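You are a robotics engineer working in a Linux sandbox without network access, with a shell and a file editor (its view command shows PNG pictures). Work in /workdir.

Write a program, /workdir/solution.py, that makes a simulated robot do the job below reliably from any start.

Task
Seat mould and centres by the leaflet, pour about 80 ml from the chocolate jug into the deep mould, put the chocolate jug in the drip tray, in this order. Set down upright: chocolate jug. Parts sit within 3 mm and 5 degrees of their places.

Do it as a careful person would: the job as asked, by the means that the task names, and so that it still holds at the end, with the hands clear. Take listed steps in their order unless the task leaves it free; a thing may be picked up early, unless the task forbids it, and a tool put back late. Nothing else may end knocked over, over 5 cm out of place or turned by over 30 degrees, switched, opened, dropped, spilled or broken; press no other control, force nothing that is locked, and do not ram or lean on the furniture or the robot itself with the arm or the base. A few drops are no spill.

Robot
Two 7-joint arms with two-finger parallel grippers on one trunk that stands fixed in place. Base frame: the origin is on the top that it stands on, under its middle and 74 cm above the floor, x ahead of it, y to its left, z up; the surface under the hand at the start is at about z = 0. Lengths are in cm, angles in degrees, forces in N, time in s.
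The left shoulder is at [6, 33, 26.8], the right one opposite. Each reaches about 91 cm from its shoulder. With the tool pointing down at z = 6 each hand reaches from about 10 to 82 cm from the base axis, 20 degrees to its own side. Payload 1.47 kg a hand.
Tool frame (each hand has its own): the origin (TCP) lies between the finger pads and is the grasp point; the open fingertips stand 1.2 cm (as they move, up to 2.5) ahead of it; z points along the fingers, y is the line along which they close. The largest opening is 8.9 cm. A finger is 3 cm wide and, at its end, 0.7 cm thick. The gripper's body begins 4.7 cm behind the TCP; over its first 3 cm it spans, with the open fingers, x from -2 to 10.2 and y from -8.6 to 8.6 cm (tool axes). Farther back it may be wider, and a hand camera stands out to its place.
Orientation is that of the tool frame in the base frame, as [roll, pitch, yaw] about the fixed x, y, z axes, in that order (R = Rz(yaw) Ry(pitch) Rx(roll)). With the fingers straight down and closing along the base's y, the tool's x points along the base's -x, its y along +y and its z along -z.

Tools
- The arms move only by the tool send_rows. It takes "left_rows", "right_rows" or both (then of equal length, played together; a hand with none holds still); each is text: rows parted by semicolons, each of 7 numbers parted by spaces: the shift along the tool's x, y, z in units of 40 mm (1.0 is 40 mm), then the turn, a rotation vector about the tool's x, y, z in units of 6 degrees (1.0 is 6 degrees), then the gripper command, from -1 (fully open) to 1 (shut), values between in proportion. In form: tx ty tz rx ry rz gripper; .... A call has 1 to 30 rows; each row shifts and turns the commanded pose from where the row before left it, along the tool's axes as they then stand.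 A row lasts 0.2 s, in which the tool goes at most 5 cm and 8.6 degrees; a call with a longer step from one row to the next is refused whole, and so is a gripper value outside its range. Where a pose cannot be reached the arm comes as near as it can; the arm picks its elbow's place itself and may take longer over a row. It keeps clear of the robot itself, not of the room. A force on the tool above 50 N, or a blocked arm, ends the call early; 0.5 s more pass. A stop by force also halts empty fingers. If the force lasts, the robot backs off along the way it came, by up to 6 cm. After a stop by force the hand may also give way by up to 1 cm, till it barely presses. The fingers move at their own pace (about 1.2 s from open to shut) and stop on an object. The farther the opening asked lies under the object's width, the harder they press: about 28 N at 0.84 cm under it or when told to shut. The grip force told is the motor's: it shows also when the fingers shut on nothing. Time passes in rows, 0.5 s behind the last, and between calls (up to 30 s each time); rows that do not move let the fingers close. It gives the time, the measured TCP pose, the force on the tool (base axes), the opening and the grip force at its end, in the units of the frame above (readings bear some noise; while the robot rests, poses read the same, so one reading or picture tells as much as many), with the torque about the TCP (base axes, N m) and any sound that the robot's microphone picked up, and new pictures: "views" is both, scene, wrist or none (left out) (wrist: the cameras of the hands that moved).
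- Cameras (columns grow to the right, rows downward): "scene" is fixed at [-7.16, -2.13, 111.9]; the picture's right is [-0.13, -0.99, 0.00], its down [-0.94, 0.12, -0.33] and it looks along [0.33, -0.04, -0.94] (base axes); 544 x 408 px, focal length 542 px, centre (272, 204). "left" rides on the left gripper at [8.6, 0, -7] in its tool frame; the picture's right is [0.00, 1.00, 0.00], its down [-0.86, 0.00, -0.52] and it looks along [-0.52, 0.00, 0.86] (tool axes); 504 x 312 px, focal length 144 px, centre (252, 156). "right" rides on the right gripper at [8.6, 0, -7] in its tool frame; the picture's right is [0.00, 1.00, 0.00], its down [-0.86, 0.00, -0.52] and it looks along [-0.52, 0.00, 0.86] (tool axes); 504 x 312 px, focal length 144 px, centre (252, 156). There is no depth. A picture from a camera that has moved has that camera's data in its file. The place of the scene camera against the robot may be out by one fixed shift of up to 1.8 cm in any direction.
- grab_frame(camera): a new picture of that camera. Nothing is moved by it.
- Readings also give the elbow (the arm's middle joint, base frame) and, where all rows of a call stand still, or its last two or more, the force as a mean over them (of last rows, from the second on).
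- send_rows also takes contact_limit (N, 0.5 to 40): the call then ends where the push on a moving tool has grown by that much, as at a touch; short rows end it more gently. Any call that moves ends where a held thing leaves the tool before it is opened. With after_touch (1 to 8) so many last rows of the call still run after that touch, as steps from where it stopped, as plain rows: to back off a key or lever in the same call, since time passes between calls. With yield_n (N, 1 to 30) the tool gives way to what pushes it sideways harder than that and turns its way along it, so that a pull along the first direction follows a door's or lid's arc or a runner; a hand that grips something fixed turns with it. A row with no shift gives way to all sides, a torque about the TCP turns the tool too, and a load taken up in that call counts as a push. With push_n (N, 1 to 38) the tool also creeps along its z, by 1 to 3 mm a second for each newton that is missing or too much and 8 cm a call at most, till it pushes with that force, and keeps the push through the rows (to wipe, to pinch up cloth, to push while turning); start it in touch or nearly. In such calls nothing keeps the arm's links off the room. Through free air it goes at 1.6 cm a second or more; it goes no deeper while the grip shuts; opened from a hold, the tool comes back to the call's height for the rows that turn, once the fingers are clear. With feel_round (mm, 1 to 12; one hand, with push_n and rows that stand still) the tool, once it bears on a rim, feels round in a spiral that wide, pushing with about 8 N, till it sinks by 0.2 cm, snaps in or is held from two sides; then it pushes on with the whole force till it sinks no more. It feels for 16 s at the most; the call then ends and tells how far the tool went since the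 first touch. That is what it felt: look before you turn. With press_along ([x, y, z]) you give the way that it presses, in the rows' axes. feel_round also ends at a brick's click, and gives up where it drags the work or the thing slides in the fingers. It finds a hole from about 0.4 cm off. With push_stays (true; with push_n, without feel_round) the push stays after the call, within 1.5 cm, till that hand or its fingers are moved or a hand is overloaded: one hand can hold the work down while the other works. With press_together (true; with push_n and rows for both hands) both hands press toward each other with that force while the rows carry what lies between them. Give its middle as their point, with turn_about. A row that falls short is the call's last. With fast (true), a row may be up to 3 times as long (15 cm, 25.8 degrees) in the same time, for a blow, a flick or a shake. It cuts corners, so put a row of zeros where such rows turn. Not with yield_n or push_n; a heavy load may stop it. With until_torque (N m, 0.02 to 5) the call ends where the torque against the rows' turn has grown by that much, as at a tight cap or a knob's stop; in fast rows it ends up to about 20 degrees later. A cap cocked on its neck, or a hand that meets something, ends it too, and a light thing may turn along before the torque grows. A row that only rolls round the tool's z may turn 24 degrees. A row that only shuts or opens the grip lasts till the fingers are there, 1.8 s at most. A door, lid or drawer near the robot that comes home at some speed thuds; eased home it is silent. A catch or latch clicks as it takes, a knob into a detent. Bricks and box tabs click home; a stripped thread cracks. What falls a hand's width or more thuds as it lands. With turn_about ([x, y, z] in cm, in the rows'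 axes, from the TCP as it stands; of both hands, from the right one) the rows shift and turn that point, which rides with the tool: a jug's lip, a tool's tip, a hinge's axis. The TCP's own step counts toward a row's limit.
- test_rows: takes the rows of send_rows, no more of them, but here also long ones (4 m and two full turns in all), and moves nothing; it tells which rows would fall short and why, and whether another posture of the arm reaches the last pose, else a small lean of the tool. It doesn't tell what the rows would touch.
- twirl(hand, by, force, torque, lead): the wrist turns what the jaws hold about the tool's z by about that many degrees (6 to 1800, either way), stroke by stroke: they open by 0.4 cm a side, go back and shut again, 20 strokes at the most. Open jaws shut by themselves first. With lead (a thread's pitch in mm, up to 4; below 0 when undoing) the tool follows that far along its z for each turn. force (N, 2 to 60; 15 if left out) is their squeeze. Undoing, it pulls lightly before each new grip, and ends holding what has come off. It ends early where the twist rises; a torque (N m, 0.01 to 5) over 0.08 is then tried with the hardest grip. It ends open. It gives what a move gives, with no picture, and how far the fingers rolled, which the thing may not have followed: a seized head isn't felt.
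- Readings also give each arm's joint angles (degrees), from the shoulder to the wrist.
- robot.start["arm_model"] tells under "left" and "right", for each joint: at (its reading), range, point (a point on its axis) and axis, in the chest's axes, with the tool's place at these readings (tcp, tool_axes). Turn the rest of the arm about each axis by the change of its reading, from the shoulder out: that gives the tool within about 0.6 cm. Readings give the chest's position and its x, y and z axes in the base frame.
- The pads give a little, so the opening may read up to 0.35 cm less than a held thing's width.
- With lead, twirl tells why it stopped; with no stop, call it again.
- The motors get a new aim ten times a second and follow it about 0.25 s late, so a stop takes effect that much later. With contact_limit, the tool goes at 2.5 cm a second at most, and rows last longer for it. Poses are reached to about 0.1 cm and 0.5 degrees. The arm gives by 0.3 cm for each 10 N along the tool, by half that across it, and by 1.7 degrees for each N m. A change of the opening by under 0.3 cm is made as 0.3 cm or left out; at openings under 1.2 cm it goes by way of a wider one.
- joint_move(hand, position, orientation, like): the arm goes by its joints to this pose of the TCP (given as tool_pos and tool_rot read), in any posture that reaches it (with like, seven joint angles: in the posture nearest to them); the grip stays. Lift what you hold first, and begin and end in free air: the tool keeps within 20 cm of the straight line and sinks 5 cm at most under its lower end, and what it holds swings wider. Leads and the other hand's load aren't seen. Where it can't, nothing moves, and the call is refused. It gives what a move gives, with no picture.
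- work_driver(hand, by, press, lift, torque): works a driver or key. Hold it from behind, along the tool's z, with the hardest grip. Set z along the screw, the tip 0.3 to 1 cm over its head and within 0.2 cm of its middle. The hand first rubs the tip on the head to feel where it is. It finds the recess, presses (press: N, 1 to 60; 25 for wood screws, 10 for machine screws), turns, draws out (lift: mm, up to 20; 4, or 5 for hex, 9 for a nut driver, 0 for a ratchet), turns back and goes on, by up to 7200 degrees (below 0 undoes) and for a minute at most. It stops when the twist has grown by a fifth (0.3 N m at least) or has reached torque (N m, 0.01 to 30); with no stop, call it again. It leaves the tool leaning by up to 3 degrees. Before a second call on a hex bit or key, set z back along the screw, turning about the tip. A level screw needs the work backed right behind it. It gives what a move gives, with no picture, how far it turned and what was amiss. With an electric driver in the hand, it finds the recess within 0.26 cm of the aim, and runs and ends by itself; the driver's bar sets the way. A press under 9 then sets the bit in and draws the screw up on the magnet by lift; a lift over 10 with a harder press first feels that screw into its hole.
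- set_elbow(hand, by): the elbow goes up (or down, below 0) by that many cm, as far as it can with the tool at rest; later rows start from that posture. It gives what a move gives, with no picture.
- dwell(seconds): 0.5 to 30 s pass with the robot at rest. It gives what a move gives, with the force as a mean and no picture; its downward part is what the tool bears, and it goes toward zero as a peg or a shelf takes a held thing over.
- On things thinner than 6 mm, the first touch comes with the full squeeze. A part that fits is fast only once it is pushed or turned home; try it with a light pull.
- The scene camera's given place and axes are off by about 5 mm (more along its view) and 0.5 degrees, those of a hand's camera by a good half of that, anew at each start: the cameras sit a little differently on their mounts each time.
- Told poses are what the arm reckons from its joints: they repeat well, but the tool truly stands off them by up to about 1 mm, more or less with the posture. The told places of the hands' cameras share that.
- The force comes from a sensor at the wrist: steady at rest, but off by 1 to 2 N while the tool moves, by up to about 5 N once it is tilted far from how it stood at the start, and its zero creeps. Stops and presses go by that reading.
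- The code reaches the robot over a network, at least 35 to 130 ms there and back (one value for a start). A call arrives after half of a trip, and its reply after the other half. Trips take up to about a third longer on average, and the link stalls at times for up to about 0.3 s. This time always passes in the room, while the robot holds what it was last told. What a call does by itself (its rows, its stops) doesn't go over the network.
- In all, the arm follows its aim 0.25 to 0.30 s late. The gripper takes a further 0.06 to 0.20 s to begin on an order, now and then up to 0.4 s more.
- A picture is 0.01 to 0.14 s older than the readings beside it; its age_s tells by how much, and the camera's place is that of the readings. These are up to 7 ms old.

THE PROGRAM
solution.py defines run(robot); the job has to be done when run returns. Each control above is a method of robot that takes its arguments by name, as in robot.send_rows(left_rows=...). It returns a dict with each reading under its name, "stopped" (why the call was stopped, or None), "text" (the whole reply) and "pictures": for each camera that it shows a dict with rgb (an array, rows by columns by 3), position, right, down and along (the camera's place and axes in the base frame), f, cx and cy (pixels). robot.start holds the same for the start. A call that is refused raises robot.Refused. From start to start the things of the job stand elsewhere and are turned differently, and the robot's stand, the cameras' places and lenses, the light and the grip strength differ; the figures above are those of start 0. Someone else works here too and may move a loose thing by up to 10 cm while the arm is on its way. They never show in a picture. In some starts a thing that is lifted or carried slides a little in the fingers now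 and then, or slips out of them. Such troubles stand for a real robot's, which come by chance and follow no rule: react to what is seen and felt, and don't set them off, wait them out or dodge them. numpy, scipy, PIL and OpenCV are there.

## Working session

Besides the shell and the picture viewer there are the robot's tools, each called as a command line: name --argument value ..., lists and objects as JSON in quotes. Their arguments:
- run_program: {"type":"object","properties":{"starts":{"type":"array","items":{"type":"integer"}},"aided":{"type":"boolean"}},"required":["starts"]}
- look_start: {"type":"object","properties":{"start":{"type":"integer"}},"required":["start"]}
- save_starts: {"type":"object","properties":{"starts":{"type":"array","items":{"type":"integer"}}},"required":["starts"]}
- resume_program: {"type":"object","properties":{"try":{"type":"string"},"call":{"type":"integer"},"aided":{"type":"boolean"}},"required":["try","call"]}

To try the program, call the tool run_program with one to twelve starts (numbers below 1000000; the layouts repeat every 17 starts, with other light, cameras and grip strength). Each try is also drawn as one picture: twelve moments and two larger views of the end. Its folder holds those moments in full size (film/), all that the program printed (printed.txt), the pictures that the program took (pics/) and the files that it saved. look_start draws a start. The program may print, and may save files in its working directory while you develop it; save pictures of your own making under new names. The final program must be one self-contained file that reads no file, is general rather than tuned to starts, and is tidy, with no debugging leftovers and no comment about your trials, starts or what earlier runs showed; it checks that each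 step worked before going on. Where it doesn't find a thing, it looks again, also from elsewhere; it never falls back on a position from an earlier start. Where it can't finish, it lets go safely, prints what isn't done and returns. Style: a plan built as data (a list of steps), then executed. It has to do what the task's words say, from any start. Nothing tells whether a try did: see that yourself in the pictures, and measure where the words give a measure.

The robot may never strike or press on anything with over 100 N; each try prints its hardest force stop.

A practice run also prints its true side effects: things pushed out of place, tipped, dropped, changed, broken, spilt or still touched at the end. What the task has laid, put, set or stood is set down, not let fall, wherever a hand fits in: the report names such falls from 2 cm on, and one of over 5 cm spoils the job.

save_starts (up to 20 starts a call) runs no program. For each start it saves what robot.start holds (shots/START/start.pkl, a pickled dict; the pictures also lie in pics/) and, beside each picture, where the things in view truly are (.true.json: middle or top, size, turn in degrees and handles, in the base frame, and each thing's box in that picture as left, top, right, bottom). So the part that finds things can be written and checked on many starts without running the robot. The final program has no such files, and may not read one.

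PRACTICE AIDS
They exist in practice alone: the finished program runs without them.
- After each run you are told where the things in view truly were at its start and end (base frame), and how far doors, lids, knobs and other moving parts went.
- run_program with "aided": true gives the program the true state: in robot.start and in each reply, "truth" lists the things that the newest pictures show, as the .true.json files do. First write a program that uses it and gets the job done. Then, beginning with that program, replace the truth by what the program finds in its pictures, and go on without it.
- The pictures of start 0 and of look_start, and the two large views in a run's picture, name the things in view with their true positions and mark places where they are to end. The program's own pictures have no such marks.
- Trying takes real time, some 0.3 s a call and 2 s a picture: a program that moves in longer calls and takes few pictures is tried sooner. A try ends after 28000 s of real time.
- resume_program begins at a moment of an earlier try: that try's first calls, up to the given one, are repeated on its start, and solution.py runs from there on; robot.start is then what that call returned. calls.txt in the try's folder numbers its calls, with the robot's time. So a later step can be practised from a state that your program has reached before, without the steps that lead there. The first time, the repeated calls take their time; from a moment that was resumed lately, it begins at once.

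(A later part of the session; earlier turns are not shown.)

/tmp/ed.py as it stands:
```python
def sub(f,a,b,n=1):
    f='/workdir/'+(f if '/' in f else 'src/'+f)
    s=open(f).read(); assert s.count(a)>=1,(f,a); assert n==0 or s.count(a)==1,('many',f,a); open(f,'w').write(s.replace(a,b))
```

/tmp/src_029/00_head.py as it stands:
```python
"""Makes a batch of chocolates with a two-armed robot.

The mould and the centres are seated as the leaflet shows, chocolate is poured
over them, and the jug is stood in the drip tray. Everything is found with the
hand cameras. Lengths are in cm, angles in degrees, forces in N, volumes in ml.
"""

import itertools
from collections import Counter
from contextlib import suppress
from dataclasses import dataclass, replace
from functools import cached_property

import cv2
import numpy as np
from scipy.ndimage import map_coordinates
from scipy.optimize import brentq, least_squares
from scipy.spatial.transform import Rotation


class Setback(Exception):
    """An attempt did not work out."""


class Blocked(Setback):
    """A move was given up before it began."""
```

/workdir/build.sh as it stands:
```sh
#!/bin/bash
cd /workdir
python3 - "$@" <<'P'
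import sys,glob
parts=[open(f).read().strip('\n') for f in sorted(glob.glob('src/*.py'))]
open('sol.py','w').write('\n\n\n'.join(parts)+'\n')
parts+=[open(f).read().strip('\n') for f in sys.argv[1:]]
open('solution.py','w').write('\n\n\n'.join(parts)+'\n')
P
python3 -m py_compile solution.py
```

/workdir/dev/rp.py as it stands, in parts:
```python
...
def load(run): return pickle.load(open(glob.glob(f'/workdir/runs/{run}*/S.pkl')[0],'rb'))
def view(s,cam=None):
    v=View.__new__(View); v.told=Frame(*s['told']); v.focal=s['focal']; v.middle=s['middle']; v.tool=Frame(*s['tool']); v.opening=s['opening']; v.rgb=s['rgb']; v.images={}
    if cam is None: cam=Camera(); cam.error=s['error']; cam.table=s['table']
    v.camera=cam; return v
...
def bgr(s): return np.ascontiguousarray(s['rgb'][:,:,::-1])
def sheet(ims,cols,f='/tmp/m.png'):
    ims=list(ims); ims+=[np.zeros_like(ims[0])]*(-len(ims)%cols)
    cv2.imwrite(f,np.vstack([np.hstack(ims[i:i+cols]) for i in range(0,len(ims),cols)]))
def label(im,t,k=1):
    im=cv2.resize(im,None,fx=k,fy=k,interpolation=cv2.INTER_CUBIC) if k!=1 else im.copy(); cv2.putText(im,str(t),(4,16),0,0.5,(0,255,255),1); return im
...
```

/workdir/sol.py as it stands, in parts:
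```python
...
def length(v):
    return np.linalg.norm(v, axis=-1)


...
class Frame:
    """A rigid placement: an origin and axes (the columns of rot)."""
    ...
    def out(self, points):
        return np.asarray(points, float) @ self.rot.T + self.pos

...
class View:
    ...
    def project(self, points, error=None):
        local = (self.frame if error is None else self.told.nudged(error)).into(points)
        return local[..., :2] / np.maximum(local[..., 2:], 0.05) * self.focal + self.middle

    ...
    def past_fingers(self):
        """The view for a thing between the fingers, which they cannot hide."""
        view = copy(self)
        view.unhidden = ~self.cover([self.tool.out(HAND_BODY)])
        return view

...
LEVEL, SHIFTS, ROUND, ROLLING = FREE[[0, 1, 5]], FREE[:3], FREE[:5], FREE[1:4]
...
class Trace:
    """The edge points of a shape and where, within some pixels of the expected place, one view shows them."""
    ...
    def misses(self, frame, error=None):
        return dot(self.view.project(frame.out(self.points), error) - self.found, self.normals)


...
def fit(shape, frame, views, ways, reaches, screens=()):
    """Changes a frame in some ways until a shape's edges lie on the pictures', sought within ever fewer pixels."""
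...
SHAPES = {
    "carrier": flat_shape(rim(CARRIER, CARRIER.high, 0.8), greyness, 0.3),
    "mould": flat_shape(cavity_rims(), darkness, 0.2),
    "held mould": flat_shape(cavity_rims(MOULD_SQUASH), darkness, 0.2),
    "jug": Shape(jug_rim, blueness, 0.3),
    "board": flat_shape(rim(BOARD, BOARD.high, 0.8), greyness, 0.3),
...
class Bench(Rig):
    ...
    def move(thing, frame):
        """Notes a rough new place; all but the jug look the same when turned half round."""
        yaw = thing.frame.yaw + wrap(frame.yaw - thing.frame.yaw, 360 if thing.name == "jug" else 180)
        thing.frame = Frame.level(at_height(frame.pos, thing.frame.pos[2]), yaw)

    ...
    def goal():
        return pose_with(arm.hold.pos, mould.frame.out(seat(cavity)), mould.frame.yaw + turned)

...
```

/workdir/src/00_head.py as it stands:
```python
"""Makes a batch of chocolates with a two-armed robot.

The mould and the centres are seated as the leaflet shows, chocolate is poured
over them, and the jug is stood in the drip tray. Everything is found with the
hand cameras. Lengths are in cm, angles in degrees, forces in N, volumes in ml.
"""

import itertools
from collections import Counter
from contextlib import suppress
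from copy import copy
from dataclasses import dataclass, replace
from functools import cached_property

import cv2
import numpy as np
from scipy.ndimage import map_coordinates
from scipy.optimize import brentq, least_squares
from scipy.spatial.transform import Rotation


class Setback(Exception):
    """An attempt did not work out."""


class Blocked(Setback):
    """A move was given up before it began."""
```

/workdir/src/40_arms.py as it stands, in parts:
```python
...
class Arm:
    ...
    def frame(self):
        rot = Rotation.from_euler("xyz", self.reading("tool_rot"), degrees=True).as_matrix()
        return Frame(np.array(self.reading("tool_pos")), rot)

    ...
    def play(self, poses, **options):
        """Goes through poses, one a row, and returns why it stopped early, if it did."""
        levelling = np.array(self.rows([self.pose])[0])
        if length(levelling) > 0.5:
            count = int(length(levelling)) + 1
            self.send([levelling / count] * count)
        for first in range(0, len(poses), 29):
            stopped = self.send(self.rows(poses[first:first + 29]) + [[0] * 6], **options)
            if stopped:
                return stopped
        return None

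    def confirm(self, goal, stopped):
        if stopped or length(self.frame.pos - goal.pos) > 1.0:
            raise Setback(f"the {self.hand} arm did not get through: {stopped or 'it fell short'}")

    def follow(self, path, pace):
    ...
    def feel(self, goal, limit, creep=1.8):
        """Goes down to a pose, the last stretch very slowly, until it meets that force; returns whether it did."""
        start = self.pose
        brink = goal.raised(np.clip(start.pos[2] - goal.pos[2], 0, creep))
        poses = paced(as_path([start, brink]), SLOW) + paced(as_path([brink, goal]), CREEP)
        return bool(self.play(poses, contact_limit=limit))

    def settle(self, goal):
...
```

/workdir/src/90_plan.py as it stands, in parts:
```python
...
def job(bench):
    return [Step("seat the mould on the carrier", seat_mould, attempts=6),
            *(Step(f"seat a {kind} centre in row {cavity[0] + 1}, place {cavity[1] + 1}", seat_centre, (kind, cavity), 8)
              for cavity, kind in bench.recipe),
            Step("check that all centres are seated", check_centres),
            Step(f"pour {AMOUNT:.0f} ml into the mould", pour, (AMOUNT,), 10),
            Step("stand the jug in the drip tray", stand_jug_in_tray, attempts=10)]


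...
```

```bash
cd /workdir && grep -n "SETBACK\|STEP" runs/029_start207/log.txt | cut -c1-140 | head -40; n=$(grep -n "not between" runs/029_start207/log.txt | head -1 | cut -d: -f1); sed -n "$((n-45)),$((n+3))p" runs/029_start207/log.txt | cut -c1-190
```

```text
1:   0.0 STEP find the things on the table (call 0)
19:  20.8 STEP check the left camera (call 17)
27:  35.0 STEP check the right camera (call 24)
35:  48.0 STEP read the leaflet (call 31)
41:  55.4 STEP seat the mould on the carrier (call 35)
72:  92.0 STEP seat a marshmallow centre in row 1, place 4 (call 55)
136: 176.5 STEP seat a marshmallow centre in row 2, place 2 (call 101)
195: 254.3 STEP seat a marshmallow centre in row 2, place 3 (call 142)
290: 384.0 STEP seat a marshmallow centre in row 3, place 1 (call 213)
295: 404.7 SETBACK the marshmallow centre is not to be seen where it was
311: 427.3 SETBACK the marshmallow centre is no longer where it was
316: 430.2 SETBACK the marshmallow centre is not to be seen where it was
369: 483.1 SETBACK the marshmallow centre is not between the fingers
423: 536.7 SETBACK the marshmallow centre is not between the fingers
477: 590.6 SETBACK the marshmallow centre is not between the fingers
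541: 703.5 STEP seat a biscuit centre in row 1, place 1 (call 423)
581: 753.9 STEP seat a biscuit centre in row 1, place 3 (call 451)
611: 781.6 STEP seat a biscuit centre in row 3, place 2 (call 470)
639: 810.1 STEP seat a biscuit centre in row 3, place 4 (call 487)
671: 845.7 STEP seat a marzipan centre in row 1, place 2 (call 508)
715: 900.5 STEP seat a marzipan centre in row 2, place 1 (call 540)
748: 932.6 STEP seat a marzipan centre in row 2, place 4 (call 562)
790: 988.9 STEP seat a marzipan centre in row 3, place 3 (call 592)
824:1025.2 STEP check that all centres are seated (call 615)
860:1038.8 STEP pour 80 ml into the mould (call 622)
928:1139.3 STEP stand the jug in the drip tray (call 670)
942:1172.4 STEP take the hands clear (call 679)
 437.0   #235 send_ r [14.63 42.55  6.09] h150 p36 q o3.37 g0.0 F[-0.2, 0.6, 0.0]   play<feel<pick_centre
 437.0   #236 look 62 see_centre_in_hand<pick_centre<restage
 437.0     fit standing centre [62] s1.00/44 [13.18 43.37  1.  ] y0.0 t0.0 moved[ 0.   -0.01  0.  ] true [13.1 43.3  1. ] y-81.0 t0 d[0.08 0.07]
 438.3   #237 send_ r [14.63 42.53  6.08] h150 p36 q o1.96 g0.0 F[-0.4, 0.7, 0.2]   grip<pinch<g
 439.4   #238 dwell r [14.63 42.53  6.07] h150 p36 q o1.96 g0.1 F[-0.3, 0.9, 0.0]   
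 440.5   #239 dwell r [14.63 42.54  6.07] h150 p36 q o1.96 g0.0 F[-0.3, 0.7, 0.1]   
 441.5   #240 dwell r [14.63 42.53  6.07] h150 p36 q o1.96 g0.0 F[-0.3, 0.7, 0.1]   
 442.6   #241 dwell r [14.63 42.54  6.07] h150 p36 q o1.96 g0.1 F[-0.4, 0.7, 0.2]   
 443.6   #242 send_ r [14.63 42.53  6.06] h150 p36 q o2.65 g0.1 F[-0.3, 0.8, 0.1]   grip<pinch<g
 444.9   #243 send_ r [14.63 42.53  6.06] h150 p36 q o1.96 g0.1 F[-0.3, 0.7, 0.2]   grip<pinch<g
 446.0   #244 dwell r [14.63 42.53  6.06] h150 p36 q o1.96 g0.2 F[-0.4, 0.7, 0.1]   
 447.0   #245 dwell r [14.63 42.53  6.06] h150 p36 q o1.96 g0.1 F[-0.4, 0.9, 0.0]   
 448.1   #246 dwell r [14.63 42.53  6.06] h150 p36 q o1.96 g0.1 F[-0.4, 0.8, 0.0]   
 449.2   #247 dwell r [14.63 42.53  6.06] h150 p36 q o1.96 g0.0 F[-0.5, 0.8, 0.1]   
 450.4   #248 send_ r [14.63 42.53  6.05] h150 p36 q o2.65 g0.1 F[-0.4, 0.8, 0.1]   grip<pinch<g
 451.5   #249 send_ r [14.63 42.53  6.04] h150 p36 q o1.84 g0.2 F[-0.5, 0.8, 0.0]   grip<pinch<g
 452.5   #250 dwell r [14.62 42.53  6.05] h150 p36 q o1.84 g0.0 F[-0.5, 0.9, 0.2]   
 453.6   #251 dwell r [14.63 42.53  6.04] h150 p36 q o1.84 g0.1 F[-0.6, 0.7, 0.1]   
 454.7   #252 dwell r [14.63 42.53  6.05] h150 p36 q o1.84 g0.0 F[-0.4, 0.9, 0.1]   
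 455.8   #253 dwell r [14.63 42.53  6.05] h150 p36 q o1.84 g0.1 F[-0.5, 0.7, 0.0]   
 457.0   #254 send_ r [14.62 42.53  6.04] h150 p36 q o2.65 g0.1 F[-0.6, 0.8, 0.0]   grip<pinch<g
 458.0   #255 send_ r [14.6  42.51  6.  ] h150 p36 q o1.84 g0.0 F[-0.6, 0.8, 0.1]   grip<pinch<g
 459.1   #256 dwell r [14.6  42.51  6.  ] h150 p36 q o1.84 g0.0 F[-0.6, 0.8, 0.1]   
 460.2   #257 dwell r [14.59 42.51  6.  ] h150 p36 q o1.84 g0.0 F[-0.5, 0.8, 0.3]   
 461.3   #258 dwell r [14.59 42.51  6.  ] h150 p36 q o1.84 g0.0 F[-0.5, 0.7, 0.2]   
 462.3   #259 dwell r [14.59 42.51  6.  ] h150 p36 q o1.84 g0.1 F[-0.6, 0.8, 0.1]   
 463.6   #260 send_ r [14.59 42.5   6.  ] h150 p36 q o2.65 g0.0 F[-0.6, 0.9, 0.2]   grip<pinch<g
 464.8   #261 send_ r [14.59 42.5   5.99] h150 p36 q o1.76 g0.1 F[-0.7, 0.8, 0.1]   grip<pinch<g
 465.9   #262 dwell r [14.6  42.5   5.99] h150 p36 q o1.76 g0.1 F[-0.7, 0.7, 0.1]   
 467.0   #263 dwell r [14.6  42.5   5.99] h150 p36 q o1.76 g0.1 F[-0.6, 0.8, 0.1]   
 468.0   #264 dwell r [14.6  42.5   5.99] h150 p36 q o1.76 g0.0 F[-0.8, 0.7, 0.2]   
 469.1   #265 dwell r [14.59 42.5   5.99] h150 p36 q o1.76 g0.1 F[-0.6, 0.8, 0.2]   
 470.1   #266 send_ r [14.59 42.51  6.11] h150 p36 q o2.65 g0.1 F[-0.7, 0.8, 0.0]   grip<pinch<g
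 471.2   #267 send_ r [14.59 42.51  6.1 ] h150 p36 q o1.76 g0.0 F[-0.8, 0.7, 0.2]   grip<pinch<g
 472.3   #268 dwell r [14.59 42.51  6.1 ] h150 p36 q o1.76 g0.0 F[-0.7, 0.9, 0.1]   
 473.3   #269 dwell r [14.6  42.51  6.11] h150 p36 q o1.76 g0.0 F[-0.7, 0.8, 0.1]   
 474.4   #270 dwell r [14.6  42.51  6.11] h150 p36 q o1.76 g0.0 F[-0.6, 0.8, 0.1]   
 475.5   #271 dwell r [14.6  42.51  6.11] h150 p36 q o1.76 g0.1 F[-0.7, 0.9, 0.2]   
 476.5   #272 send_ r [14.6  42.51  6.1 ] h150 p36 q o2.65 g0.1 F[-0.7, 0.8, 0.0]   grip<pinch<g
 477.6   #273 send_ r [14.59 42.5   6.09] h150 p36 q o1.64 g0.0 F[-0.7, 0.8, 0.1]   grip<pinch<g
 478.6   #274 dwell r [14.59 42.51  6.09] h150 p36 q o1.64 g0.1 F[-0.6, 0.9, 0.1]   
 479.7   #275 dwell r [14.59 42.51  6.09] h150 p36 q o1.64 g0.0 F[-0.8, 0.8, 0.2]   
 480.8   #276 dwell r [14.59 42.51  6.09] h150 p36 q o1.64 g0.0 F[-0.7, 0.9, 0.2]   
 481.9   #277 dwell r [14.6  42.51  6.09] h150 p36 q o1.64 g0.0 F[-0.7, 0.9, 0.2]   
 483.1   #278 send_ r [14.59 42.5   6.09] h150 p36 q o2.65 g0.2 F[-0.6, 0.9, 0.3]   grip<pinch<g
 483.1 SETBACK the marshmallow centre is not between the fingers
 484.5   #279 joint r [19.07 39.2   9.6 ] h145 p10 q[74, 66, 8, 37, 2, 73, -68] o2.65 g0.0 F[-1.2, 0.3, -0.1]   
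 484.5   #280 look 63 observe<study<_studyw
 484.5     fit standing centre [63] s1.00/24 [13.16 43.39  1.  ] y0.0 t0.0 moved[-0.02  0.01  0.  ] true [13.1 43.3  1. ] y-81.0 t0 d[0.06 0.09]
```

```bash
cd /workdir && sed -n "290,326p;370,378p;424,432p;478,541p" runs/029_start207/log.txt | grep -v "dwell\|grip<pinch" | cut -c1-170; grep -n "^23[3-5]\b" runs/029_start207/calls.txt | cut -c1-400
```

```text
 384.0 STEP seat a marshmallow centre in row 3, place 1 (call 213)
 392.0   #214 joint r [ 48.04 -32.92  36.99] h0 p10 q[2, -19, -2, 116, -1, 73, 1] o2.65 g0.1 F[-0.4, -0.4, 0.3]   
 402.8   #215 joint l [18.5  23.26 24.96] h-9 p17 q[74, -90, -6, 166, -22, 95, 62] o8.87 g0.1 F[-0.4, -0.3, -0.4]   
 404.7   #216 joint l [-11.    13.5   20.93] h-72 p25 q[131, -55, 18, 165, -10, 60, 75] o8.87 g0.1 F[-0.7, -0.5, -0.6]   
 404.7   #217 look 56 observe<study<_studyw
 404.7 SETBACK the marshmallow centre is not to be seen where it was
 407.4   #218 joint l [-10.69  13.88  34.61] h-76 p44 q[130, -85, 18, 165, -9, 60, 74] o8.87 g0.1 F[-0.4, -1.7, 0.2]   
 410.1   #219 joint l [25.88 13.65 30.75] h-76 p32 q[60, -76, -15, 165, -17, 57, -24] o8.87 g0.0 F[-1.0, -1.0, 0.2]   
 412.8   #220 joint l [28.61 51.24 21.19] h-89 p8 q[-7, -69, -50, 164, -27, 55, -118] o8.87 g0.1 F[-0.3, 0.1, -0.3]   
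 414.3   #221 joint l [22.52 50.49  9.57] h-89 p10 q[-7, -39, -50, 164, -27, 55, -118] o8.87 g0.1 F[-0.1, 0.0, -0.6]   
 414.3   #222 look 57 observe<study<_studyw
 414.3     fit standing centre [57] s1.00/24 [22.43 43.64  1.  ] y0.0 t0.0 moved[-0.03 -0.02  0.  ] true [22.4 43.6  1. ] y-81.0 t0 d[0.03 0.04]
 414.3     studied marshmallow [22.43 43.64  1.  ] tilt 0 axis 0 true [22.4 43.6  1. ] y-81.0 t0 d[0.03 0.04] 12
 419.8   #223 send_ r [ 48.03 -33.05  36.98] h0 p10 q o3.37 g0.0 F[-0.5, -0.2, 0.4]   grip<pick_centre<restage
 423.1   #224 joint l [48.04 32.93 37.05] h0 p10 q[-2, -19, 2, 116, 1, 74, 0] o8.87 g0.1 F[-0.3, -0.1, -0.6]   
 425.0   #225 joint r [35.4   4.75 14.99] h66 p17 q[47, -1, 4, 138, 10, 27, -23] o3.37 g0.0 F[-0.3, -0.2, 0.2]   
 427.3     TRUTH marshmallow centre [22.4 43.6  1. ] 0 -> [19.5 43.5  1. ] 2
 427.3   #226 joint r [22.69 42.51  7.52] h105 p24 q[71, 59, 8, 60, 8, 41, -37] o3.37 g0.1 F[-0.5, 0.3, -0.2]   
 427.3     TRUTH marshmallow centre [19.5 43.5  1. ] 2 -> [17.8 43.5  1. ] 1
 427.3   #227 look 58 pick_centre<restage<seat_centre
 427.3     fit standing centre [58] s0.00/48 [22.43 43.64  1.  ] y0.0 t0.0 moved[0. 0. 0.] true [17.8 43.5  1. ] y-79.0 t1 d[4.63 0.14]
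 427.3 SETBACK the marshmallow centre is no longer where it was
 428.7     TRUTH marshmallow centre [17.8 43.5  1. ] 1 -> [13.1 43.3  1. ] 0
 428.7   #228 send_ r [22.69 42.52  8.63] h105 p24 q o3.37 g0.1 F[-0.4, 0.2, -0.1]   play<follow<line
 430.2   #229 joint r [23.45 36.48  9.64] h98 p10 q[74, 51, 1, 66, 4, 54, -25] o3.37 g0.1 F[-0.5, 0.2, 0.1]   
 430.2   #230 look 59 observe<study<_studyw
 430.2 SETBACK the marshmallow centre is not to be seen where it was
 432.3   #231 joint r [19.35 39.14  9.57] h144 p10 q[72, 66, 12, 38, -2, 72, -67] o3.37 g0.2 F[-0.2, -0.1, 0.3]   
 432.3   #232 look 60 observe<study<_studyw
 432.3     fit standing centre [60] s1.00/24 [13.13 43.37  1.  ] y0.0 t0.0 moved[-0.03  0.    0.  ] true [13.1 43.3  1. ] y-81.0 t0 d[0.03 0.07]
 432.3     studied marshmallow [13.13 43.37  1.  ] tilt 0 axis 0 true [13.1 43.3  1. ] y-81.0 t0 d[0.03 0.07] 12
 435.4   #233 joint r [14.59 42.54  7.33] h150 p36 q[66, 71, 22, 41, 16, 62, -84] o3.37 g0.0 F[0.0, 1.0, 0.4]   
 435.4   #234 look 61 pick_centre<restage<seat_centre
 435.4     fit standing centre [61] s1.00/43 [13.18 43.38  1.  ] y0.0 t0.0 moved[0.05 0.01 0.  ] true [13.1 43.3  1. ] y-81.0 t0 d[0.08 0.08]
 437.0   #235 send_ r [14.63 42.55  6.09] h150 p36 q o3.37 g0.0 F[-0.2, 0.6, 0.0]   play<feel<pick_centre
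 437.0   #236 look 62 see_centre_in_hand<pick_centre<restage
 437.0     fit standing centre [62] s1.00/44 [13.18 43.37  1.  ] y0.0 t0.0 moved[ 0.   -0.01  0.  ] true [13.1 43.3  1. ] y-81.0 t0 d[0.08 0.07]
 484.5   #279 joint r [19.07 39.2   9.6 ] h145 p10 q[74, 66, 8, 37, 2, 73, -68] o2.65 g0.0 F[-1.2, 0.3, -0.1]   
 484.5   #280 look 63 observe<study<_studyw
 484.5     fit standing centre [63] s1.00/24 [13.16 43.39  1.  ] y0.0 t0.0 moved[-0.02  0.01  0.  ] true [13.1 43.3  1. ] y-81.0 t0 d[0.06 0.09]
 484.5     studied marshmallow [13.16 43.39  1.  ] tilt 0 axis 0 true [13.1 43.3  1. ] y-81.0 t0 d[0.06 0.09] 12
 487.7   #281 send_ r [19.11 39.2   9.63] h145 p10 q o3.37 g0.1 F[-0.8, 0.4, 0.3]   grip<pick_centre<restage
 488.9   #282 joint r [14.64 42.52  7.26] h150 p36 q[66, 72, 23, 40, 15, 62, -84] o3.37 g0.1 F[-0.2, 0.8, 0.1]   
 488.9   #283 look 64 pick_centre<restage<seat_centre
 488.9     fit standing centre [64] s1.00/44 [13.18 43.39  1.  ] y0.0 t0.0 moved[0.02 0.01 0.  ] true [13.1 43.3  1. ] y-81.0 t0 d[0.08 0.09]
 490.4   #284 send_ r [14.63 42.62  6.13] h150 p36 q o3.37 g0.0 F[-0.7, 1.0, 0.2]   play<feel<pick_centre
 538.1   #328 joint r [19.07 39.24  9.59] h144 p10 q[74, 66, 9, 38, 2, 72, -68] o2.65 g0.0 F[-0.8, 0.4, 0.5]   
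 538.1   #329 look 66 observe<study<_studyw
 538.1     fit standing centre [66] s1.00/24 [13.15 43.38  1.  ] y0.0 t0.0 moved[-0.02  0.01  0.  ] true [13.1 43.3  1. ] y-81.0 t0 d[0.05 0.08]
 538.1     studied marshmallow [13.15 43.38  1.  ] tilt 0 axis 0 true [13.1 43.3  1. ] y-81.0 t0 d[0.05 0.08] 12
 541.2   #330 send_ r [19.12 39.22  9.59] h144 p10 q o3.37 g0.1 F[-0.8, 0.4, 0.2]   grip<pick_centre<restage
 542.4   #331 joint r [14.57 42.53  7.28] h150 p36 q[66, 71, 23, 42, 15, 61, -84] o3.37 g0.2 F[-0.3, 1.0, -0.5]   
 542.4   #332 look 67 pick_centre<restage<seat_centre
 542.4     fit standing centre [67] s1.00/43 [13.19 43.4   1.  ] y0.0 t0.0 moved[0.03 0.02 0.  ] true [13.1 43.3  1. ] y-81.0 t0 d[0.09 0.1 ]
 544.0   #333 send_ r [14.66 42.55  6.07] h150 p36 q o3.37 g0.0 F[-0.7, 0.8, -0.1]   play<feel<pick_centre
 592.1   #377 joint r [18.94 39.29  9.6 ] h145 p10 q[74, 67, 9, 36, 1, 73, -68] o2.65 g0.1 F[-1.7, 0.4, 0.4]   
 592.1   #378 look 69 observe<study<_studyw
 592.1     fit standing centre [69] s1.00/24 [13.22 43.39  1.  ] y0.0 t0.0 moved[0.01 0.   0.  ] true [13.1 43.3  1. ] y-81.0 t0 d[0.12 0.09]
 592.1     studied marshmallow [13.22 43.39  1.  ] tilt 0 axis 0 true [13.1 43.3  1. ] y-81.0 t0 d[0.12 0.09] 12
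 596.1   #379 send_ l [48.   32.97 37.01] h0 p10 q o3.37 g0.1 F[-0.3, -0.1, -0.4]   grip<pick_centre<restage
 598.9   #380 joint r [33.57  3.07 15.  ] h85 p10 q[52, -2, -1, 136, 9, 38, -41] o2.65 g0.0 F[-0.7, 0.6, 0.2]   
 601.4   #381 joint r [ 48.02 -32.87  36.92] h0 p10 q[6, -19, -5, 116, -2, 73, 2] o2.65 g0.1 F[-0.6, 0.0, 0.3]   
 604.7   #382 joint l [14.65 44.22 37.02] h-150 p36 q[46, -67, -43, 122, -11, 137, -124] o3.37 g0.0 F[0.5, -0.7, -0.3]   
 606.4   #383 joint l [14.63 44.23  7.25] h-150 p36 q[37, -85, -83, 156, -55, 114, -132] o3.37 g0.1 F[0.3, -0.5, -0.3]   
 606.4   #384 look 70 pick_centre<restage<seat_centre
 606.4     fit standing centre [70] s1.00/24 [13.18 43.32  1.  ] y0.0 t0.0 moved[-0.04 -0.07  0.  ] true [13.1 43.3  1. ] y-81.0 t0 d[0.08 0.02]
 610.5   #385 send_ l [14.76 44.16  3.32] h-150 p36 q o3.37 g0.1 F[0.2, -0.8, -0.4]   play<feel<pick_centre
 610.5   #386 look 71 see_centre_in_hand<pick_centre<restage
 610.5     fit standing centre [71] s1.00/24 [13.17 43.29  1.  ] y0.0 t0.0 moved[-0.01 -0.03  0.  ] true [13.1 43.3  1. ] y-81.0 t0 d[ 0.07 -0.01]
 619.4     pinch marshmallow 1.92 1.1
 621.2   #395 send_ l [14.72 44.17  7.53] h-150 p36 q o1.96 g1.1 F[0.5, -0.7, -0.4]   play<follow<line
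 652.6   #396 joint l [14.75 44.11 23.05] h-150 p35 q[49, -90, -56, 142, -28, 131, -116] o1.96 g1.1 F[0.6, -1.0, -0.7]   
 656.8   #397 joint l [29.52 58.32 22.94] h74 p36 q[-42, -47, 3, 166, -32, 34, 56] o1.96 g2.0 F[0.6, 1.1, -0.6]   
 659.6   #398 joint l [29.47 58.35  7.46] h74 p36 q[-26, 4, 11, 167, 71, -33, -15] o1.96 g1.4 F[0.9, 1.0, -1.0]   
 663.8   #399 send_ l [29.54 58.38  3.32] h73 p36 q o1.96 g1.3 F[0.9, 1.0, -1.0]   play<feel<lower
 665.1   #400 send_ l [29.55 58.37  3.26] h73 p36 q o3.44 g0.0 F[0.7, 1.3, -0.9]   grip<let_go<set_down
 667.3   #401 send_ l [29.57 58.33  9.29] h73 p36 q o3.44 g0.1 F[0.8, 0.9, -0.9]   play<follow<line
 669.4   #402 joint l [23.65 56.62  9.69] h28 p10 q[-74, -29, 23, 169, 29, 32, -48] o3.44 g0.0 F[0.1, 0.4, -0.7]   
 669.4   #403 look 72 observe<study<_studyw
 669.4     fit standing centre [72] s1.00/24 [30.1  60.18  1.  ] y0.0 t0.0 moved[0.03 0.02 0.  ] true [30.1 60.2  1. ] y143.0 t0 d[-0.   -0.02]
 669.4     studied marshmallow [30.1  60.18  1.  ] tilt 0 axis 0 true [30.1 60.2  1. ] y143.0 t0 d[-0.   -0.02] 12
 669.4     seat_miss 68.09 [68.05 -2.25 -0.9 ]
 673.1   #404 joint l [30.14 60.15  7.86] h110 p0 q[-54, -4, 5, 150, 0, 34, 61] o3.44 g0.1 F[0.1, 0.2, -0.4]   
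 673.1   #405 look 73 pick_centre<deliver<seat_centre
 673.1     fit standing centre [73] s0.94/49 [30.04 60.15  1.  ] y0.0 t0.0 moved[-0.05 -0.02  0.  ] true [30.1 60.2  1. ] y143.0 t0 d[-0.06 -0.05]
 677.2   #406 send_ l [29.99 60.18  3.91] h110 p-0 q o3.44 g0.1 F[0.0, 0.2, -0.5]   play<feel<pick_centre
 677.2   #407 look 74 see_centre_in_hand<pick_centre<deliver
 677.2     fit standing centre [74] s0.88/49 [30.04 60.15  1.  ] y0.0 t0.0 moved[-0.   -0.01  0.  ] true [30.1 60.2  1. ] y143.0 t0 d[-0.06 -0.05]
 680.7     pinch marshmallow 1.97 1.1
 682.5   #411 send_ l [29.93 60.13  8.06] h110 p-0 q o2.0 g0.7 F[0.1, 0.0, -1.0]   play<follow<line
 690.4   #413 send_ l [32.78  3.84  8.26] h14 p0 q o2.0 g1.2 F[-0.1, -0.2, -0.2]   play<follow<<lambda>
 692.4   #414 send_ l [33.7  -7.75  8.11] h5 p-0 q o2.0 g0.8 F[0.0, 0.2, -0.8]   play<follow<<lambda>
 692.4   #415 look 75 see_centre_in_hand<deliver<seat_centre
 692.4     fit standing centre [75] s0.67/16 [33.65 -7.78  5.2 ] y-105.3 t0.5 moved[-0.01 -0.01  0.  ] true [33.7 -7.8  5.2] y37.0 t0 d[-0.05  0.02]
 692.4     fit mould [75] s0.81/139 [29.49 -1.13  0.55] y94.5 t0.0 moved[-0.01  0.12  0.  ] true [29.5 -1.3  1.5] y-85.0 t0 d[-0.01  0.17]
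 695.6   #416 send_ l [33.69 -7.73  5.19] h4 p0 q o2.0 g1.3 F[0.2, 0.0, -0.2]   play<feel<deliver
 696.7   #417 send_ l [33.7  -7.73  5.19] h4 p-0 q o2.0 g0.8 F[0.3, -0.1, 0.1]   play<follow<line
 697.7   #418 send_ l [33.6  -7.73  5.1 ] h4 p0 q o2.0 g0.9 F[-0.1, 0.2, -0.5]   play<follow<line
 698.8   #419 send_ l [33.64 -7.71  5.18] h4 p-0 q o2.0 g0.4 F[0.1, -0.1, -0.4]   play<follow<line
 700.4   #420 send_ l [33.67 -7.73  4.85] h5 p0 q o2.0 g1.1 F[-0.2, -0.1, -0.4]   play<feel<lower
 701.6   #421 send_ l [33.68 -7.76  4.76] h5 p0 q o2.68 g0.0 F[0.1, 0.0, -0.5]   grip<let_go<deliver
 703.5   #422 send_ l [33.63 -7.72  8.79] h5 p0 q o2.68 g0.1 F[0.2, 0.1, -0.7]   play<follow<line
 703.5   #423 look 76 deliver<seat_centre<carry_out
 703.5     fit mould [76] s0.82/151 [29.51 -1.14  0.55] y94.4 t0.0 moved[ 0.02 -0.01  0.  ] true [29.5 -1.3  1.5] y-85.0 t0 d[0.01 0.16]
 703.5     fit standing centre [76] s0.96/32 [33.69 -7.68  1.9 ] y0.0 t0.0 moved[0.04 0.05 0.  ] true [33.7 -7.7  1.9] y37.0 t0 d[-0.01  0.02]
 703.5     seat_miss 0.09 [ 0.06 -0.07 -0.  ]
 703.5 STEP seat a biscuit centre in row 1, place 1 (call 423)
233:233 435.5 s grab_frame
234:234 437.0 s send_rows
235:235 437.1 s grab_frame
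```

```bash
cd /workdir && ./py - <<'E'
from ed import sub
sub('40_arms.py','''        if stopped or length(self.frame.pos - goal.pos) > 1.0:
            raise Setback(f"the {self.hand} arm did not get through: {stopped or 'it fell short'}")
''','''        if stopped:
            raise Setback(f"the {self.hand} arm was stopped: {stopped}")
        if length(self.frame.pos - goal.pos) > 1.0:
            raise Blocked(f"the {self.hand} arm fell short of {np.round(goal.pos)}")
''')
sub('40_arms.py','''        return bool(self.play(poses, contact_limit=limit))
''','''        if self.play(poses, contact_limit=limit):
            return True
        self.confirm(goal)
        return False
''')
sub('40_arms.py','def confirm(self, goal, stopped):','def confirm(self, goal, stopped=None):')
sub('00_head.py','A move was given up before it began.','An arm cannot make a move.')
sub('90_plan.py','(kind, cavity), 8)','(kind, cavity), 12)')
E
n=$(grep -n "STEP pour" runs/029_start210/log.txt | head -1 | cut -d: -f1); sed -n "$n,\$p" runs/029_start210/log.txt | cut -c1-170 | head -120
```

```text
 755.2 STEP pour 80 ml into the mould (call 451)
 760.0   #452 joint l [48.09 33.06 37.05] h0 p10 q[7, -19, -6, 116, -2, 74, 2] o2.68 g0.0 F[-0.7, 1.4, 0.1]   
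 762.9   #453 joint r [ 21.52 -50.21  12.57] h-166 p10 q[-74, -44, 36, 166, 18, 59, 108] o2.68 g0.1 F[-0.3, -0.1, -0.2]   
 762.9   #454 look 111 observe<locate<pour
 762.9     fit tray [111] s1.00/80 [ 15.86 -50.53   0.  ] y116.6 t0.0 moved[ 0.16 -0.13  0.  ] true [ 15.8 -50.5   0.4] y-63.0 tNone d[ 0.06 -0.03]
 766.2   #455 joint r [ 48.06 -32.97  36.95] h0 p10 q[4, -19, -3, 116, -1, 73, 1] o2.68 g0.1 F[-0.3, 0.6, -0.9]   
 768.4   #456 joint l [ 23.63 -23.33  15.46] h-95 p10 q[66, 21, 6, 105, 3, 45, -26] o2.68 g0.2 F[-0.6, 1.4, 0.1]   
 768.4   #457 look 112 observe<locate<take_jug
 768.4     fit jug [112] s1.00/160 [ 23.59 -29.29   0.  ] y-25.1 t0.0 moved[-0.21  0.01  0.  ] true [ 22.  -28.6   4.3] y154.0 t0 d[ 1.59 -0.69]
 768.4     fit jug [112] s1.00/160 [ 23.59 -29.29   0.  ] y-25.1 t0.0 moved[ 0. -0.  0.] true [ 22.  -28.6   4.3] y154.0 t0 d[ 1.59 -0.69]
 768.4     oriented [ 23.58 -29.3    0.  ] -25 true [ 22.  -28.6   4.3] y154.0 t0 d[ 1.58 -0.7 ]
 771.4   #458 send_ l [ 23.73 -23.28  15.43] h-95 p10 q o8.87 g0.1 F[-1.0, 1.6, 0.1]   grip<grip_jug<turn_jug
 773.9   #459 joint l [ 23.67 -29.28  13.51] h-55 p-0 q[76, 40, -2, 75, 2, 65, 19] o8.87 g0.0 F[-1.3, 1.7, 0.1]   
 773.9   #460 look 113 grip_jug<turn_jug<take_jug
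 773.9     fit jug [113] s0.77/160 [ 23.51 -29.25   0.  ] y-24.8 t0.0 moved[-0.08  0.04  0.  ] true [ 22.  -28.6   4.3] y154.0 t0 d[ 1.51 -0.65]
 778.5   #461 send_ l [ 23.38 -29.29   6.61] h-55 p0 q o8.87 g0.0 F[-0.8, 1.8, 0.3]   play<feel<grip_jug
 778.5   #462 look 114 grip_jug<turn_jug<take_jug
 778.5     fit jug [114] s0.60/155 [ 23.5 -29.2   0. ] y-24.8 t0.0 moved[-0.01  0.05  0.  ] true [ 22.  -28.6   4.3] y154.0 t0 d[ 1.5 -0.6]
 779.9   #463 send_ l [ 23.55 -29.17   6.44] h-55 p-0 q o8.87 g0.1 F[-0.9, 1.8, 0.4]   play<feel<grip_jug
 782.1   #464 send_ l [ 23.54 -29.2    6.47] h-55 p0 q o5.6 g27.5 F[-1.3, 2.0, 0.5]   grip<grip_jug<turn_jug
 782.1   #465 look 115 measure_hold<grip_jug<turn_jug
 782.1     fit jug [115] s0.44/84 [ 23.4  -29.16   0.  ] y-24.8 t0.0 moved[-0.1   0.04  0.  ] true [ 22.  -28.6   4.3] y154.0 t0 d[ 1.4  -0.56]
 782.1 SETBACK the jug does not sit in the hand as it should
 783.7   #466 send_ l [ 23.58 -29.15   8.4 ] h-55 p-0 q o5.6 g27.6 F[-0.9, 1.9, -1.6]   play<follow<line
 785.3   #467 send_ l [ 23.51 -29.18  10.74] h-55 p0 q o5.6 g27.2 F[-1.0, 1.6, -1.6]   play<follow<<lambda>
 789.4   #468 send_ l [ 23.57 -29.26   6.48] h-55 p-0 q o5.6 g27.8 F[-1.0, 1.5, -1.3] stopped in row 18 (left hand): TOUCH  play<feel<lower
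 790.9   #469 send_ l [ 23.57 -29.27   6.47] h-55 p-0 q o8.87 g0.0 F[-1.0, 1.7, 0.3]   grip<let_go<set_down
 793.3   #470 send_ l [ 23.51 -29.26  13.51] h-55 p0 q o8.87 g0.1 F[-0.9, 1.7, 0.2]   play<follow<line
 795.7   #471 joint l [35.85  1.88 15.02] h-37 p5 q[49, -4, -3, 137, -2, 43, 11] o8.87 g0.1 F[-0.7, 1.4, 0.1]   
 798.1   #472 joint l [47.97 32.95 36.95] h0 p10 q[6, -19, -5, 116, -2, 73, 2] o8.87 g0.0 F[-1.0, 1.8, 0.3]   
 801.0   #473 joint r [ 22.69 -48.13  12.59] h-161 p10 q[-71, -48, 39, 166, 22, 61, 105] o2.68 g0.1 F[-0.2, -0.2, -0.3]   
 801.0   #474 look 116 observe<locate<pour
 801.0     fit tray [116] s1.00/80 [ 15.87 -50.49   0.  ] y116.6 t0.0 moved[0.01 0.04 0.  ] true [ 15.8 -50.5   0.4] y-63.0 tNone d[0.07 0.01]
 804.1   #475 joint r [ 48.02 -32.95  37.07] h-0 p10 q[4, -19, -3, 115, -1, 74, 1] o2.68 g0.0 F[-0.4, 0.6, -0.6]   
 806.9   #476 joint l [ 24.14 -22.03  15.34] h-94 p10 q[64, 19, 7, 108, 2, 44, -25] o8.87 g0.1 F[-0.7, 1.8, 0.9]   
 806.9   #477 look 117 observe<locate<take_jug
 806.9     fit jug [117] s0.98/160 [ 23.64 -29.38   0.01] y-24.1 t0.0 moved[-0.28  0.28  0.  ] true [ 22.1 -28.7   4.3] y153.0 t0 d[ 1.54 -0.68]
 806.9     fit jug [117] s0.98/160 [ 23.65 -29.38   0.  ] y-24.1 t0.0 moved[ 0.01 -0.    0.  ] true [ 22.1 -28.7   4.3] y153.0 t0 d[ 1.55 -0.68]
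 806.9     oriented [ 23.64 -29.37   0.  ] -26 true [ 22.1 -28.7   4.3] y153.0 t0 d[ 1.54 -0.67]
 810.5   #478 joint l [ 23.74 -29.29  13.47] h-56 p20 q[82, 28, -8, 102, -6, 31, 25] o8.87 g0.1 F[-1.0, 2.1, 0.3]   
 810.5   #479 look 118 grip_jug<turn_jug<take_jug
 810.5     fit jug [118] s0.90/160 [ 23.62 -29.34   0.  ] y-25.8 t0.0 moved[-0.02  0.04  0.  ] true [ 22.1 -28.7   4.3] y153.0 t0 d[ 1.52 -0.64]
 815.9   #480 send_ l [ 23.44 -29.44   6.58] h-56 p20 q o8.87 g0.0 F[-0.7, 2.1, 0.4]   play<feel<grip_jug
 815.9   #481 look 119 grip_jug<turn_jug<take_jug
 815.9     fit jug [119] s0.47/149 [ 23.6  -29.27   0.  ] y-25.8 t0.0 moved[-0.02  0.07  0.  ] true [ 22.1 -28.7   4.3] y153.0 t0 d[ 1.5  -0.57]
 815.9 SETBACK the jug is not where it was
 818.5   #482 send_ l [ 23.46 -29.42  13.58] h-56 p20 q o8.87 g0.0 F[-1.0, 1.9, 0.5]   play<follow<line
 820.6   #483 joint l [35.72  1.83 15.05] h-37 p15 q[45, -10, 2, 146, -5, 29, 14] o8.87 g0.1 F[-1.0, 1.9, 0.2]   
 822.3   #484 joint l [47.96 33.09 37.11] h-0 p10 q[2, -19, -2, 116, 0, 74, 0] o8.87 g0.1 F[-0.8, 2.3, 0.5]   
 825.2   #485 joint r [ 22.65 -48.14  12.57] h-161 p10 q[-71, -48, 40, 167, 22, 61, 105] o2.68 g0.1 F[-0.5, 0.0, -0.5]   
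 825.2   #486 look 120 observe<locate<pour
 825.2     fit tray [120] s1.00/80 [ 15.89 -50.52   0.  ] y116.7 t0.0 moved[ 0.01 -0.03  0.  ] true [ 15.8 -50.5   0.4] y-63.0 tNone d[ 0.09 -0.02]
 828.4   #487 joint r [ 48.04 -32.99  36.94] h0 p10 q[4, -19, -3, 116, -1, 73, 1] o2.68 g0.0 F[-0.4, 0.5, -0.8]   
 831.2   #488 joint l [ 24.24 -22.03  15.39] h-94 p10 q[64, 19, 7, 108, 3, 44, -26] o8.87 g0.0 F[-0.7, 1.9, 0.4]   
 831.2   #489 look 121 observe<locate<take_jug
 831.2     fit jug [121] s1.00/160 [ 23.62 -29.38   0.  ] y-26.5 t0.0 moved[-0.4  -0.04  0.  ] true [ 22.1 -28.7   4.3] y153.0 t0 d[ 1.52 -0.68]
 831.2     fit jug [121] s1.00/160 [ 23.63 -29.38   0.  ] y-26.5 t0.0 moved[ 0.01 -0.    0.  ] true [ 22.1 -28.7   4.3] y153.0 t0 d[ 1.53 -0.68]
 831.2     oriented [ 23.63 -29.38   0.  ] -25 true [ 22.1 -28.7   4.3] y153.0 t0 d[ 1.53 -0.68]
 834.9   #490 joint l [ 23.71 -29.33  13.5 ] h-25 p-0 q[76, 40, -2, 75, 2, 65, 48] o8.87 g0.1 F[-1.0, 1.6, 0.7]   
 834.9   #491 look 122 grip_jug<turn_jug<take_jug
 834.9     fit jug [122] s0.81/160 [ 23.54 -29.37   0.  ] y-24.6 t0.0 moved[-0.09  0.02  0.  ] true [ 22.1 -28.7   4.3] y153.0 t0 d[ 1.44 -0.67]
 840.3   #492 send_ l [ 23.46 -29.42   6.49] h-24 p0 q o8.87 g0.2 F[-0.7, 1.7, 0.7]   play<feel<grip_jug
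 840.3   #493 look 123 grip_jug<turn_jug<take_jug
 840.3     fit jug [123] s0.49/160 [ 23.45 -29.33   0.  ] y-24.6 t0.0 moved[-0.09  0.04  0.  ] true [ 22.1 -28.7   4.3] y153.0 t0 d[ 1.35 -0.63]
 840.3 SETBACK the jug is not where it was
 842.9   #494 send_ l [ 23.41 -29.42  13.61] h-24 p0 q o8.87 g0.0 F[-0.8, 2.1, -0.1]   play<follow<line
 845.1   #495 joint l [35.69  1.81 15.02] h-22 p5 q[49, -4, -2, 137, -3, 43, 28] o8.87 g0.1 F[-0.8, 1.7, 0.5]   
 847.5   #496 joint l [47.98 32.91 36.91] h-0 p10 q[7, -19, -5, 116, -2, 74, 2] o8.87 g0.1 F[-0.8, 1.8, 0.4]   
 850.4   #497 joint r [ 22.7  -48.11  12.6 ] h-161 p10 q[-71, -48, 40, 166, 22, 61, 105] o2.68 g0.0 F[-0.3, -0.1, -0.5]   
 850.4   #498 look 124 observe<locate<pour
 850.4     fit tray [124] s1.00/80 [ 15.87 -50.52   0.  ] y116.7 t0.0 moved[-0.01  0.01  0.  ] true [ 15.8 -50.5   0.4] y-63.0 tNone d[ 0.07 -0.02]
 853.5   #499 joint r [ 48.01 -32.97  37.  ] h0 p10 q[4, -19, -4, 116, -1, 73, 1] o2.68 g0.0 F[-0.3, 0.6, -0.8]   
 855.6   #500 joint l [ 23.96 -22.23  15.29] h-94 p10 q[65, 19, 6, 107, 2, 44, -25] o8.87 g0.0 F[-0.8, 1.2, 0.2]   
 855.6   #501 look 125 observe<locate<take_jug
 855.6     fit jug [125] s1.00/160 [ 23.66 -29.4    0.  ] y-24.6 t0.0 moved[-0.28 -0.03  0.  ] true [ 22.1 -28.7   4.3] y153.0 t0 d[ 1.56 -0.7 ]
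 855.6     fit jug [125] s0.99/160 [ 23.66 -29.4    0.  ] y-24.6 t0.0 moved[-0. -0.  0.] true [ 22.1 -28.7   4.3] y153.0 t0 d[ 1.56 -0.7 ]
 855.6     oriented [ 23.66 -29.4    0.  ] -24 true [ 22.1 -28.7   4.3] y153.0 t0 d[ 1.56 -0.7 ]
 860.9   #502 joint l [ 23.62 -29.33  13.45] h6 p-0 q[79, 40, -7, 76, 5, 64, 77] o8.87 g0.1 F[-0.9, 2.2, 0.4]   
 860.9   #503 look 126 grip_jug<turn_jug<take_jug
 860.9     fit jug [126] s0.86/160 [ 23.52 -29.42   0.  ] y-24.4 t0.0 moved[-0.14 -0.02  0.  ] true [ 22.1 -28.7   4.3] y153.0 t0 d[ 1.42 -0.72]
 865.5   #504 send_ l [ 23.56 -29.56   6.55] h6 p-0 q o8.87 g0.1 F[-1.1, 1.6, 0.1]   play<feel<grip_jug
 865.5   #505 look 127 grip_jug<turn_jug<take_jug
 865.5     fit jug [127] s0.58/160 [ 23.44 -29.45   0.  ] y-24.4 t0.0 moved[-0.08 -0.03  0.  ] true [ 22.1 -28.7   4.3] y153.0 t0 d[ 1.34 -0.75]
 866.9   #506 send_ l [ 23.36 -29.41   6.52] h6 p-0 q o8.87 g0.0 F[-0.6, 1.9, 0.0]   play<feel<grip_jug
 869.0   #507 send_ l [ 23.37 -29.39   6.48] h6 p-0 q o5.64 g27.1 F[-1.1, 2.1, 0.5]   grip<grip_jug<turn_jug
 869.0   #508 look 128 measure_hold<grip_jug<turn_jug
 869.0     fit jug [128] s0.55/82 [ 23.36 -29.33   0.  ] y-24.4 t0.0 moved[-0.08  0.12 -0.  ] true [ 22.1 -28.7   4.3] y153.0 t0 d[ 1.26 -0.63]
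 871.1   #509 send_ l [ 23.39 -29.39  10.69] h6 p-0 q o5.64 g27.9 F[-0.8, 2.0, -1.8]   play<follow<line
 874.6   #510 send_ l [ 21.03 -27.05  10.69] h-46 p0 q o5.64 g27.5 F[-1.0, 1.5, -1.7]   play<follow<<lambda>
 878.7   #511 send_ l [ 21.   -27.     6.47] h-46 p0 q o5.64 g27.5 F[-0.5, 1.7, -1.6] stopped in row 18 (left hand): TOUCH  play<feel<lower
 880.1   #512 send_ l [ 20.98 -27.01   6.46] h-46 p0 q o8.87 g0.1 F[-0.9, 2.0, 0.5]   grip<let_go<set_down
 882.4   #513 send_ l [ 20.94 -26.98  12.55] h-46 p0 q o8.87 g0.0 F[-0.5, 1.7, 0.2]   play<follow<line
 885.7   #514 joint l [48.05 32.92 37.01] h-0 p10 q[7, -19, -6, 116, -2, 73, 2] o8.87 g0.1 F[-0.7, 1.5, 0.4]   
 888.4   #515 joint l [ 21.86 -19.81  15.38] h-96 p10 q[63, 14, 10, 115, 2, 42, -25] o8.87 g0.1 F[-0.6, 2.0, 0.1]   
 888.4   #516 look 129 observe<locate<take_jug
 888.4     fit jug [129] s0.98/160 [ 21.15 -27.22  -0.01] y-76.5 t0.0 moved[-0.31  0.16  0.  ] true [ 20.8 -25.6   4.3] y102.0 t0 d[ 0.35 -1.62]
 888.4     fit jug [129] s0.98/160 [ 21.15 -27.22   0.  ] y-76.5 t0.0 moved[ 0. -0.  0.] true [ 20.8 -25.6   4.3] y102.0 t0 d[ 0.35 -1.62]
 888.4     oriented [ 21.15 -27.22   0.  ] -76 true [ 20.8 -25.6   4.3] y102.0 t0 d[ 0.35 -1.62]
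 894.8   #517 joint l [ 21.13 -27.21  15.35] h-76 p45 q[74, 20, 2, 129, -1, -13, 0] o8.87 g0.1 F[-1.0, 1.8, 0.1]   
 895.6   #518 joint l [ 21.15 -27.29  13.56] h-76 p45 q[74, 22, 1, 129, -1, -16, 0] o8.87 g0.0 F[-1.1, 1.7, -0.2]   
 895.6   #519 look 130 grip_jug<take_jug<pour
 895.6     fit jug [130] s0.97/160 [ 21.17 -27.07   0.  ] y-76.2 t0.0 moved[0.02 0.14 0.  ] true [ 20.8 -25.6   4.3] y102.0 t0 d[ 0.37 -1.47]
 900.2   #520 send_ l [ 21.07 -27.     6.39] h-76 p45 q o8.87 g0.0 F[-0.8, 1.7, 0.4]   play<feel<grip_jug
 900.2   #521 look 131 grip_jug<take_jug<pour
 900.2     fit jug [131] s0.91/147 [ 21.16 -27.13   0.  ] y-76.2 t0.0 moved[-0.01 -0.06  0.  ] true [ 20.8 -25.6   4.3] y102.0 t0 d[ 0.36 -1.53]
 901.6   #522 send_ l [ 21.15 -27.13   6.49] h-76 p45 q o8.87 g0.0 F[-1.1, 1.5, -0.1]   play<feel<grip_jug
 903.8   #523 send_ l [ 21.24 -27.12   6.53] h-76 p45 q o5.57 g27.8 F[-0.8, 1.9, 0.9]   grip<grip_jug<take_jug
 903.8   #524 look 132 measure_hold<grip_jug<take_jug
 903.8     fit jug [132] s0.94/69 [ 21.23 -27.13   0.  ] y-76.2 t0.0 moved[0.06 0.01 0.  ] true [ 20.8 -25.6   4.3] y103.0 t0 d[ 0.43 -1.53]
 905.8   #525 send_ l [ 21.18 -27.18  10.74] h-76 p45 q o5.57 g27.7 F[-1.1, 1.7, -1.7]   play<follow<line
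 911.5   #526 send_ l [24.01 -5.9  10.73] h-65 p45 q o5.57 g27.3 F[-1.3, 1.9, -1.9]   play<follow<<lambda>
 914.2   #527 dwell l [24.02 -5.9  10.71] h-65 p45 q o5.57 g27.8 F[-1.1, 1.7, -1.9]   
 914.2   #528 look 133 measure_hold<gauge<g
 914.2     fit jug [133] s0.88/67 [23.97 -5.85  4.2 ] y-65.3 t0.4 moved[0.   0.06 0.02] true [23.3 -4.4  8.4] y114.0 t0 d[ 0.67 -1.45]
 914.2   #529 look 134 gauge<g<pour
 914.2     chocolate_level 4.163128335904634
 914.2     chocolate_level 4.16260765004717
 914.2     gauge 96.52681405923893
 914.2   #530 look 135 pour<carry_out<carry_out
 914.2     fit mould [135] s1.00/90 [25.5  -9.12  0.55] y163.4 t0.0 moved[-0.01  0.13  0.  ] true [25.5 -9.3  1.5] y-17.0 t0 d[-0.    0.18]
```

```bash
cd /workdir && ./build.sh && ./py - <<'E'
from rp import *
S=load('029_start210'); ims=[]
for i in (113,114,119,123,128,131):
    s=S[i]; v=view(s); j=[Frame(p,r) for n,p,r in s['things'] if n=='jug'][0]
    F=fit(SHAPES['jug'],j,[v],SHIFTS[:2],(6,3,2)); G=fit(SHAPES['jug'],j,[v],SHIFTS,(6,3,2)); H=fit(SHAPES['jug'],j,[v.past_fingers()],SHIFTS,(6,3,2))
    print(i,F.support.round(2),G.support.round(2),H.support.round(2),G.frame.pos-j.pos)
    tr=Trace(v,SHAPES['jug'],F.frame,2); k=2; im=label(bgr(s),i,k)
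    for p,w,m in zip(v.project(F.frame.out(tr.points)),tr.weights,tr.misses(F.frame)):
        cv2.circle(im,tuple(((p+.5)*k).astype(int)),1,(0,255,0) if w>.7 and abs(m)<1 else (0,0,255) if w>.7 else (255,0,0),-1)
    ims.append(im[100:560,250:750])
sheet(ims,3)
E
```

```text
113 0.77 0.78 0.78 [-0.05  0.01  0.08]
114 0.6 0.72 0.69 [ 0.07 -0.05  0.1 ]
119 0.47 0.72 0.66 [0.03 0.01 0.17]
123 0.48 0.64 0.64 [-0.02  0.03  0.09]
128 0.55 0.65 0.76 [0.12 0.03 0.12]
131 0.91 0.94 0.94 [-0.   -0.03 -0.07]
```

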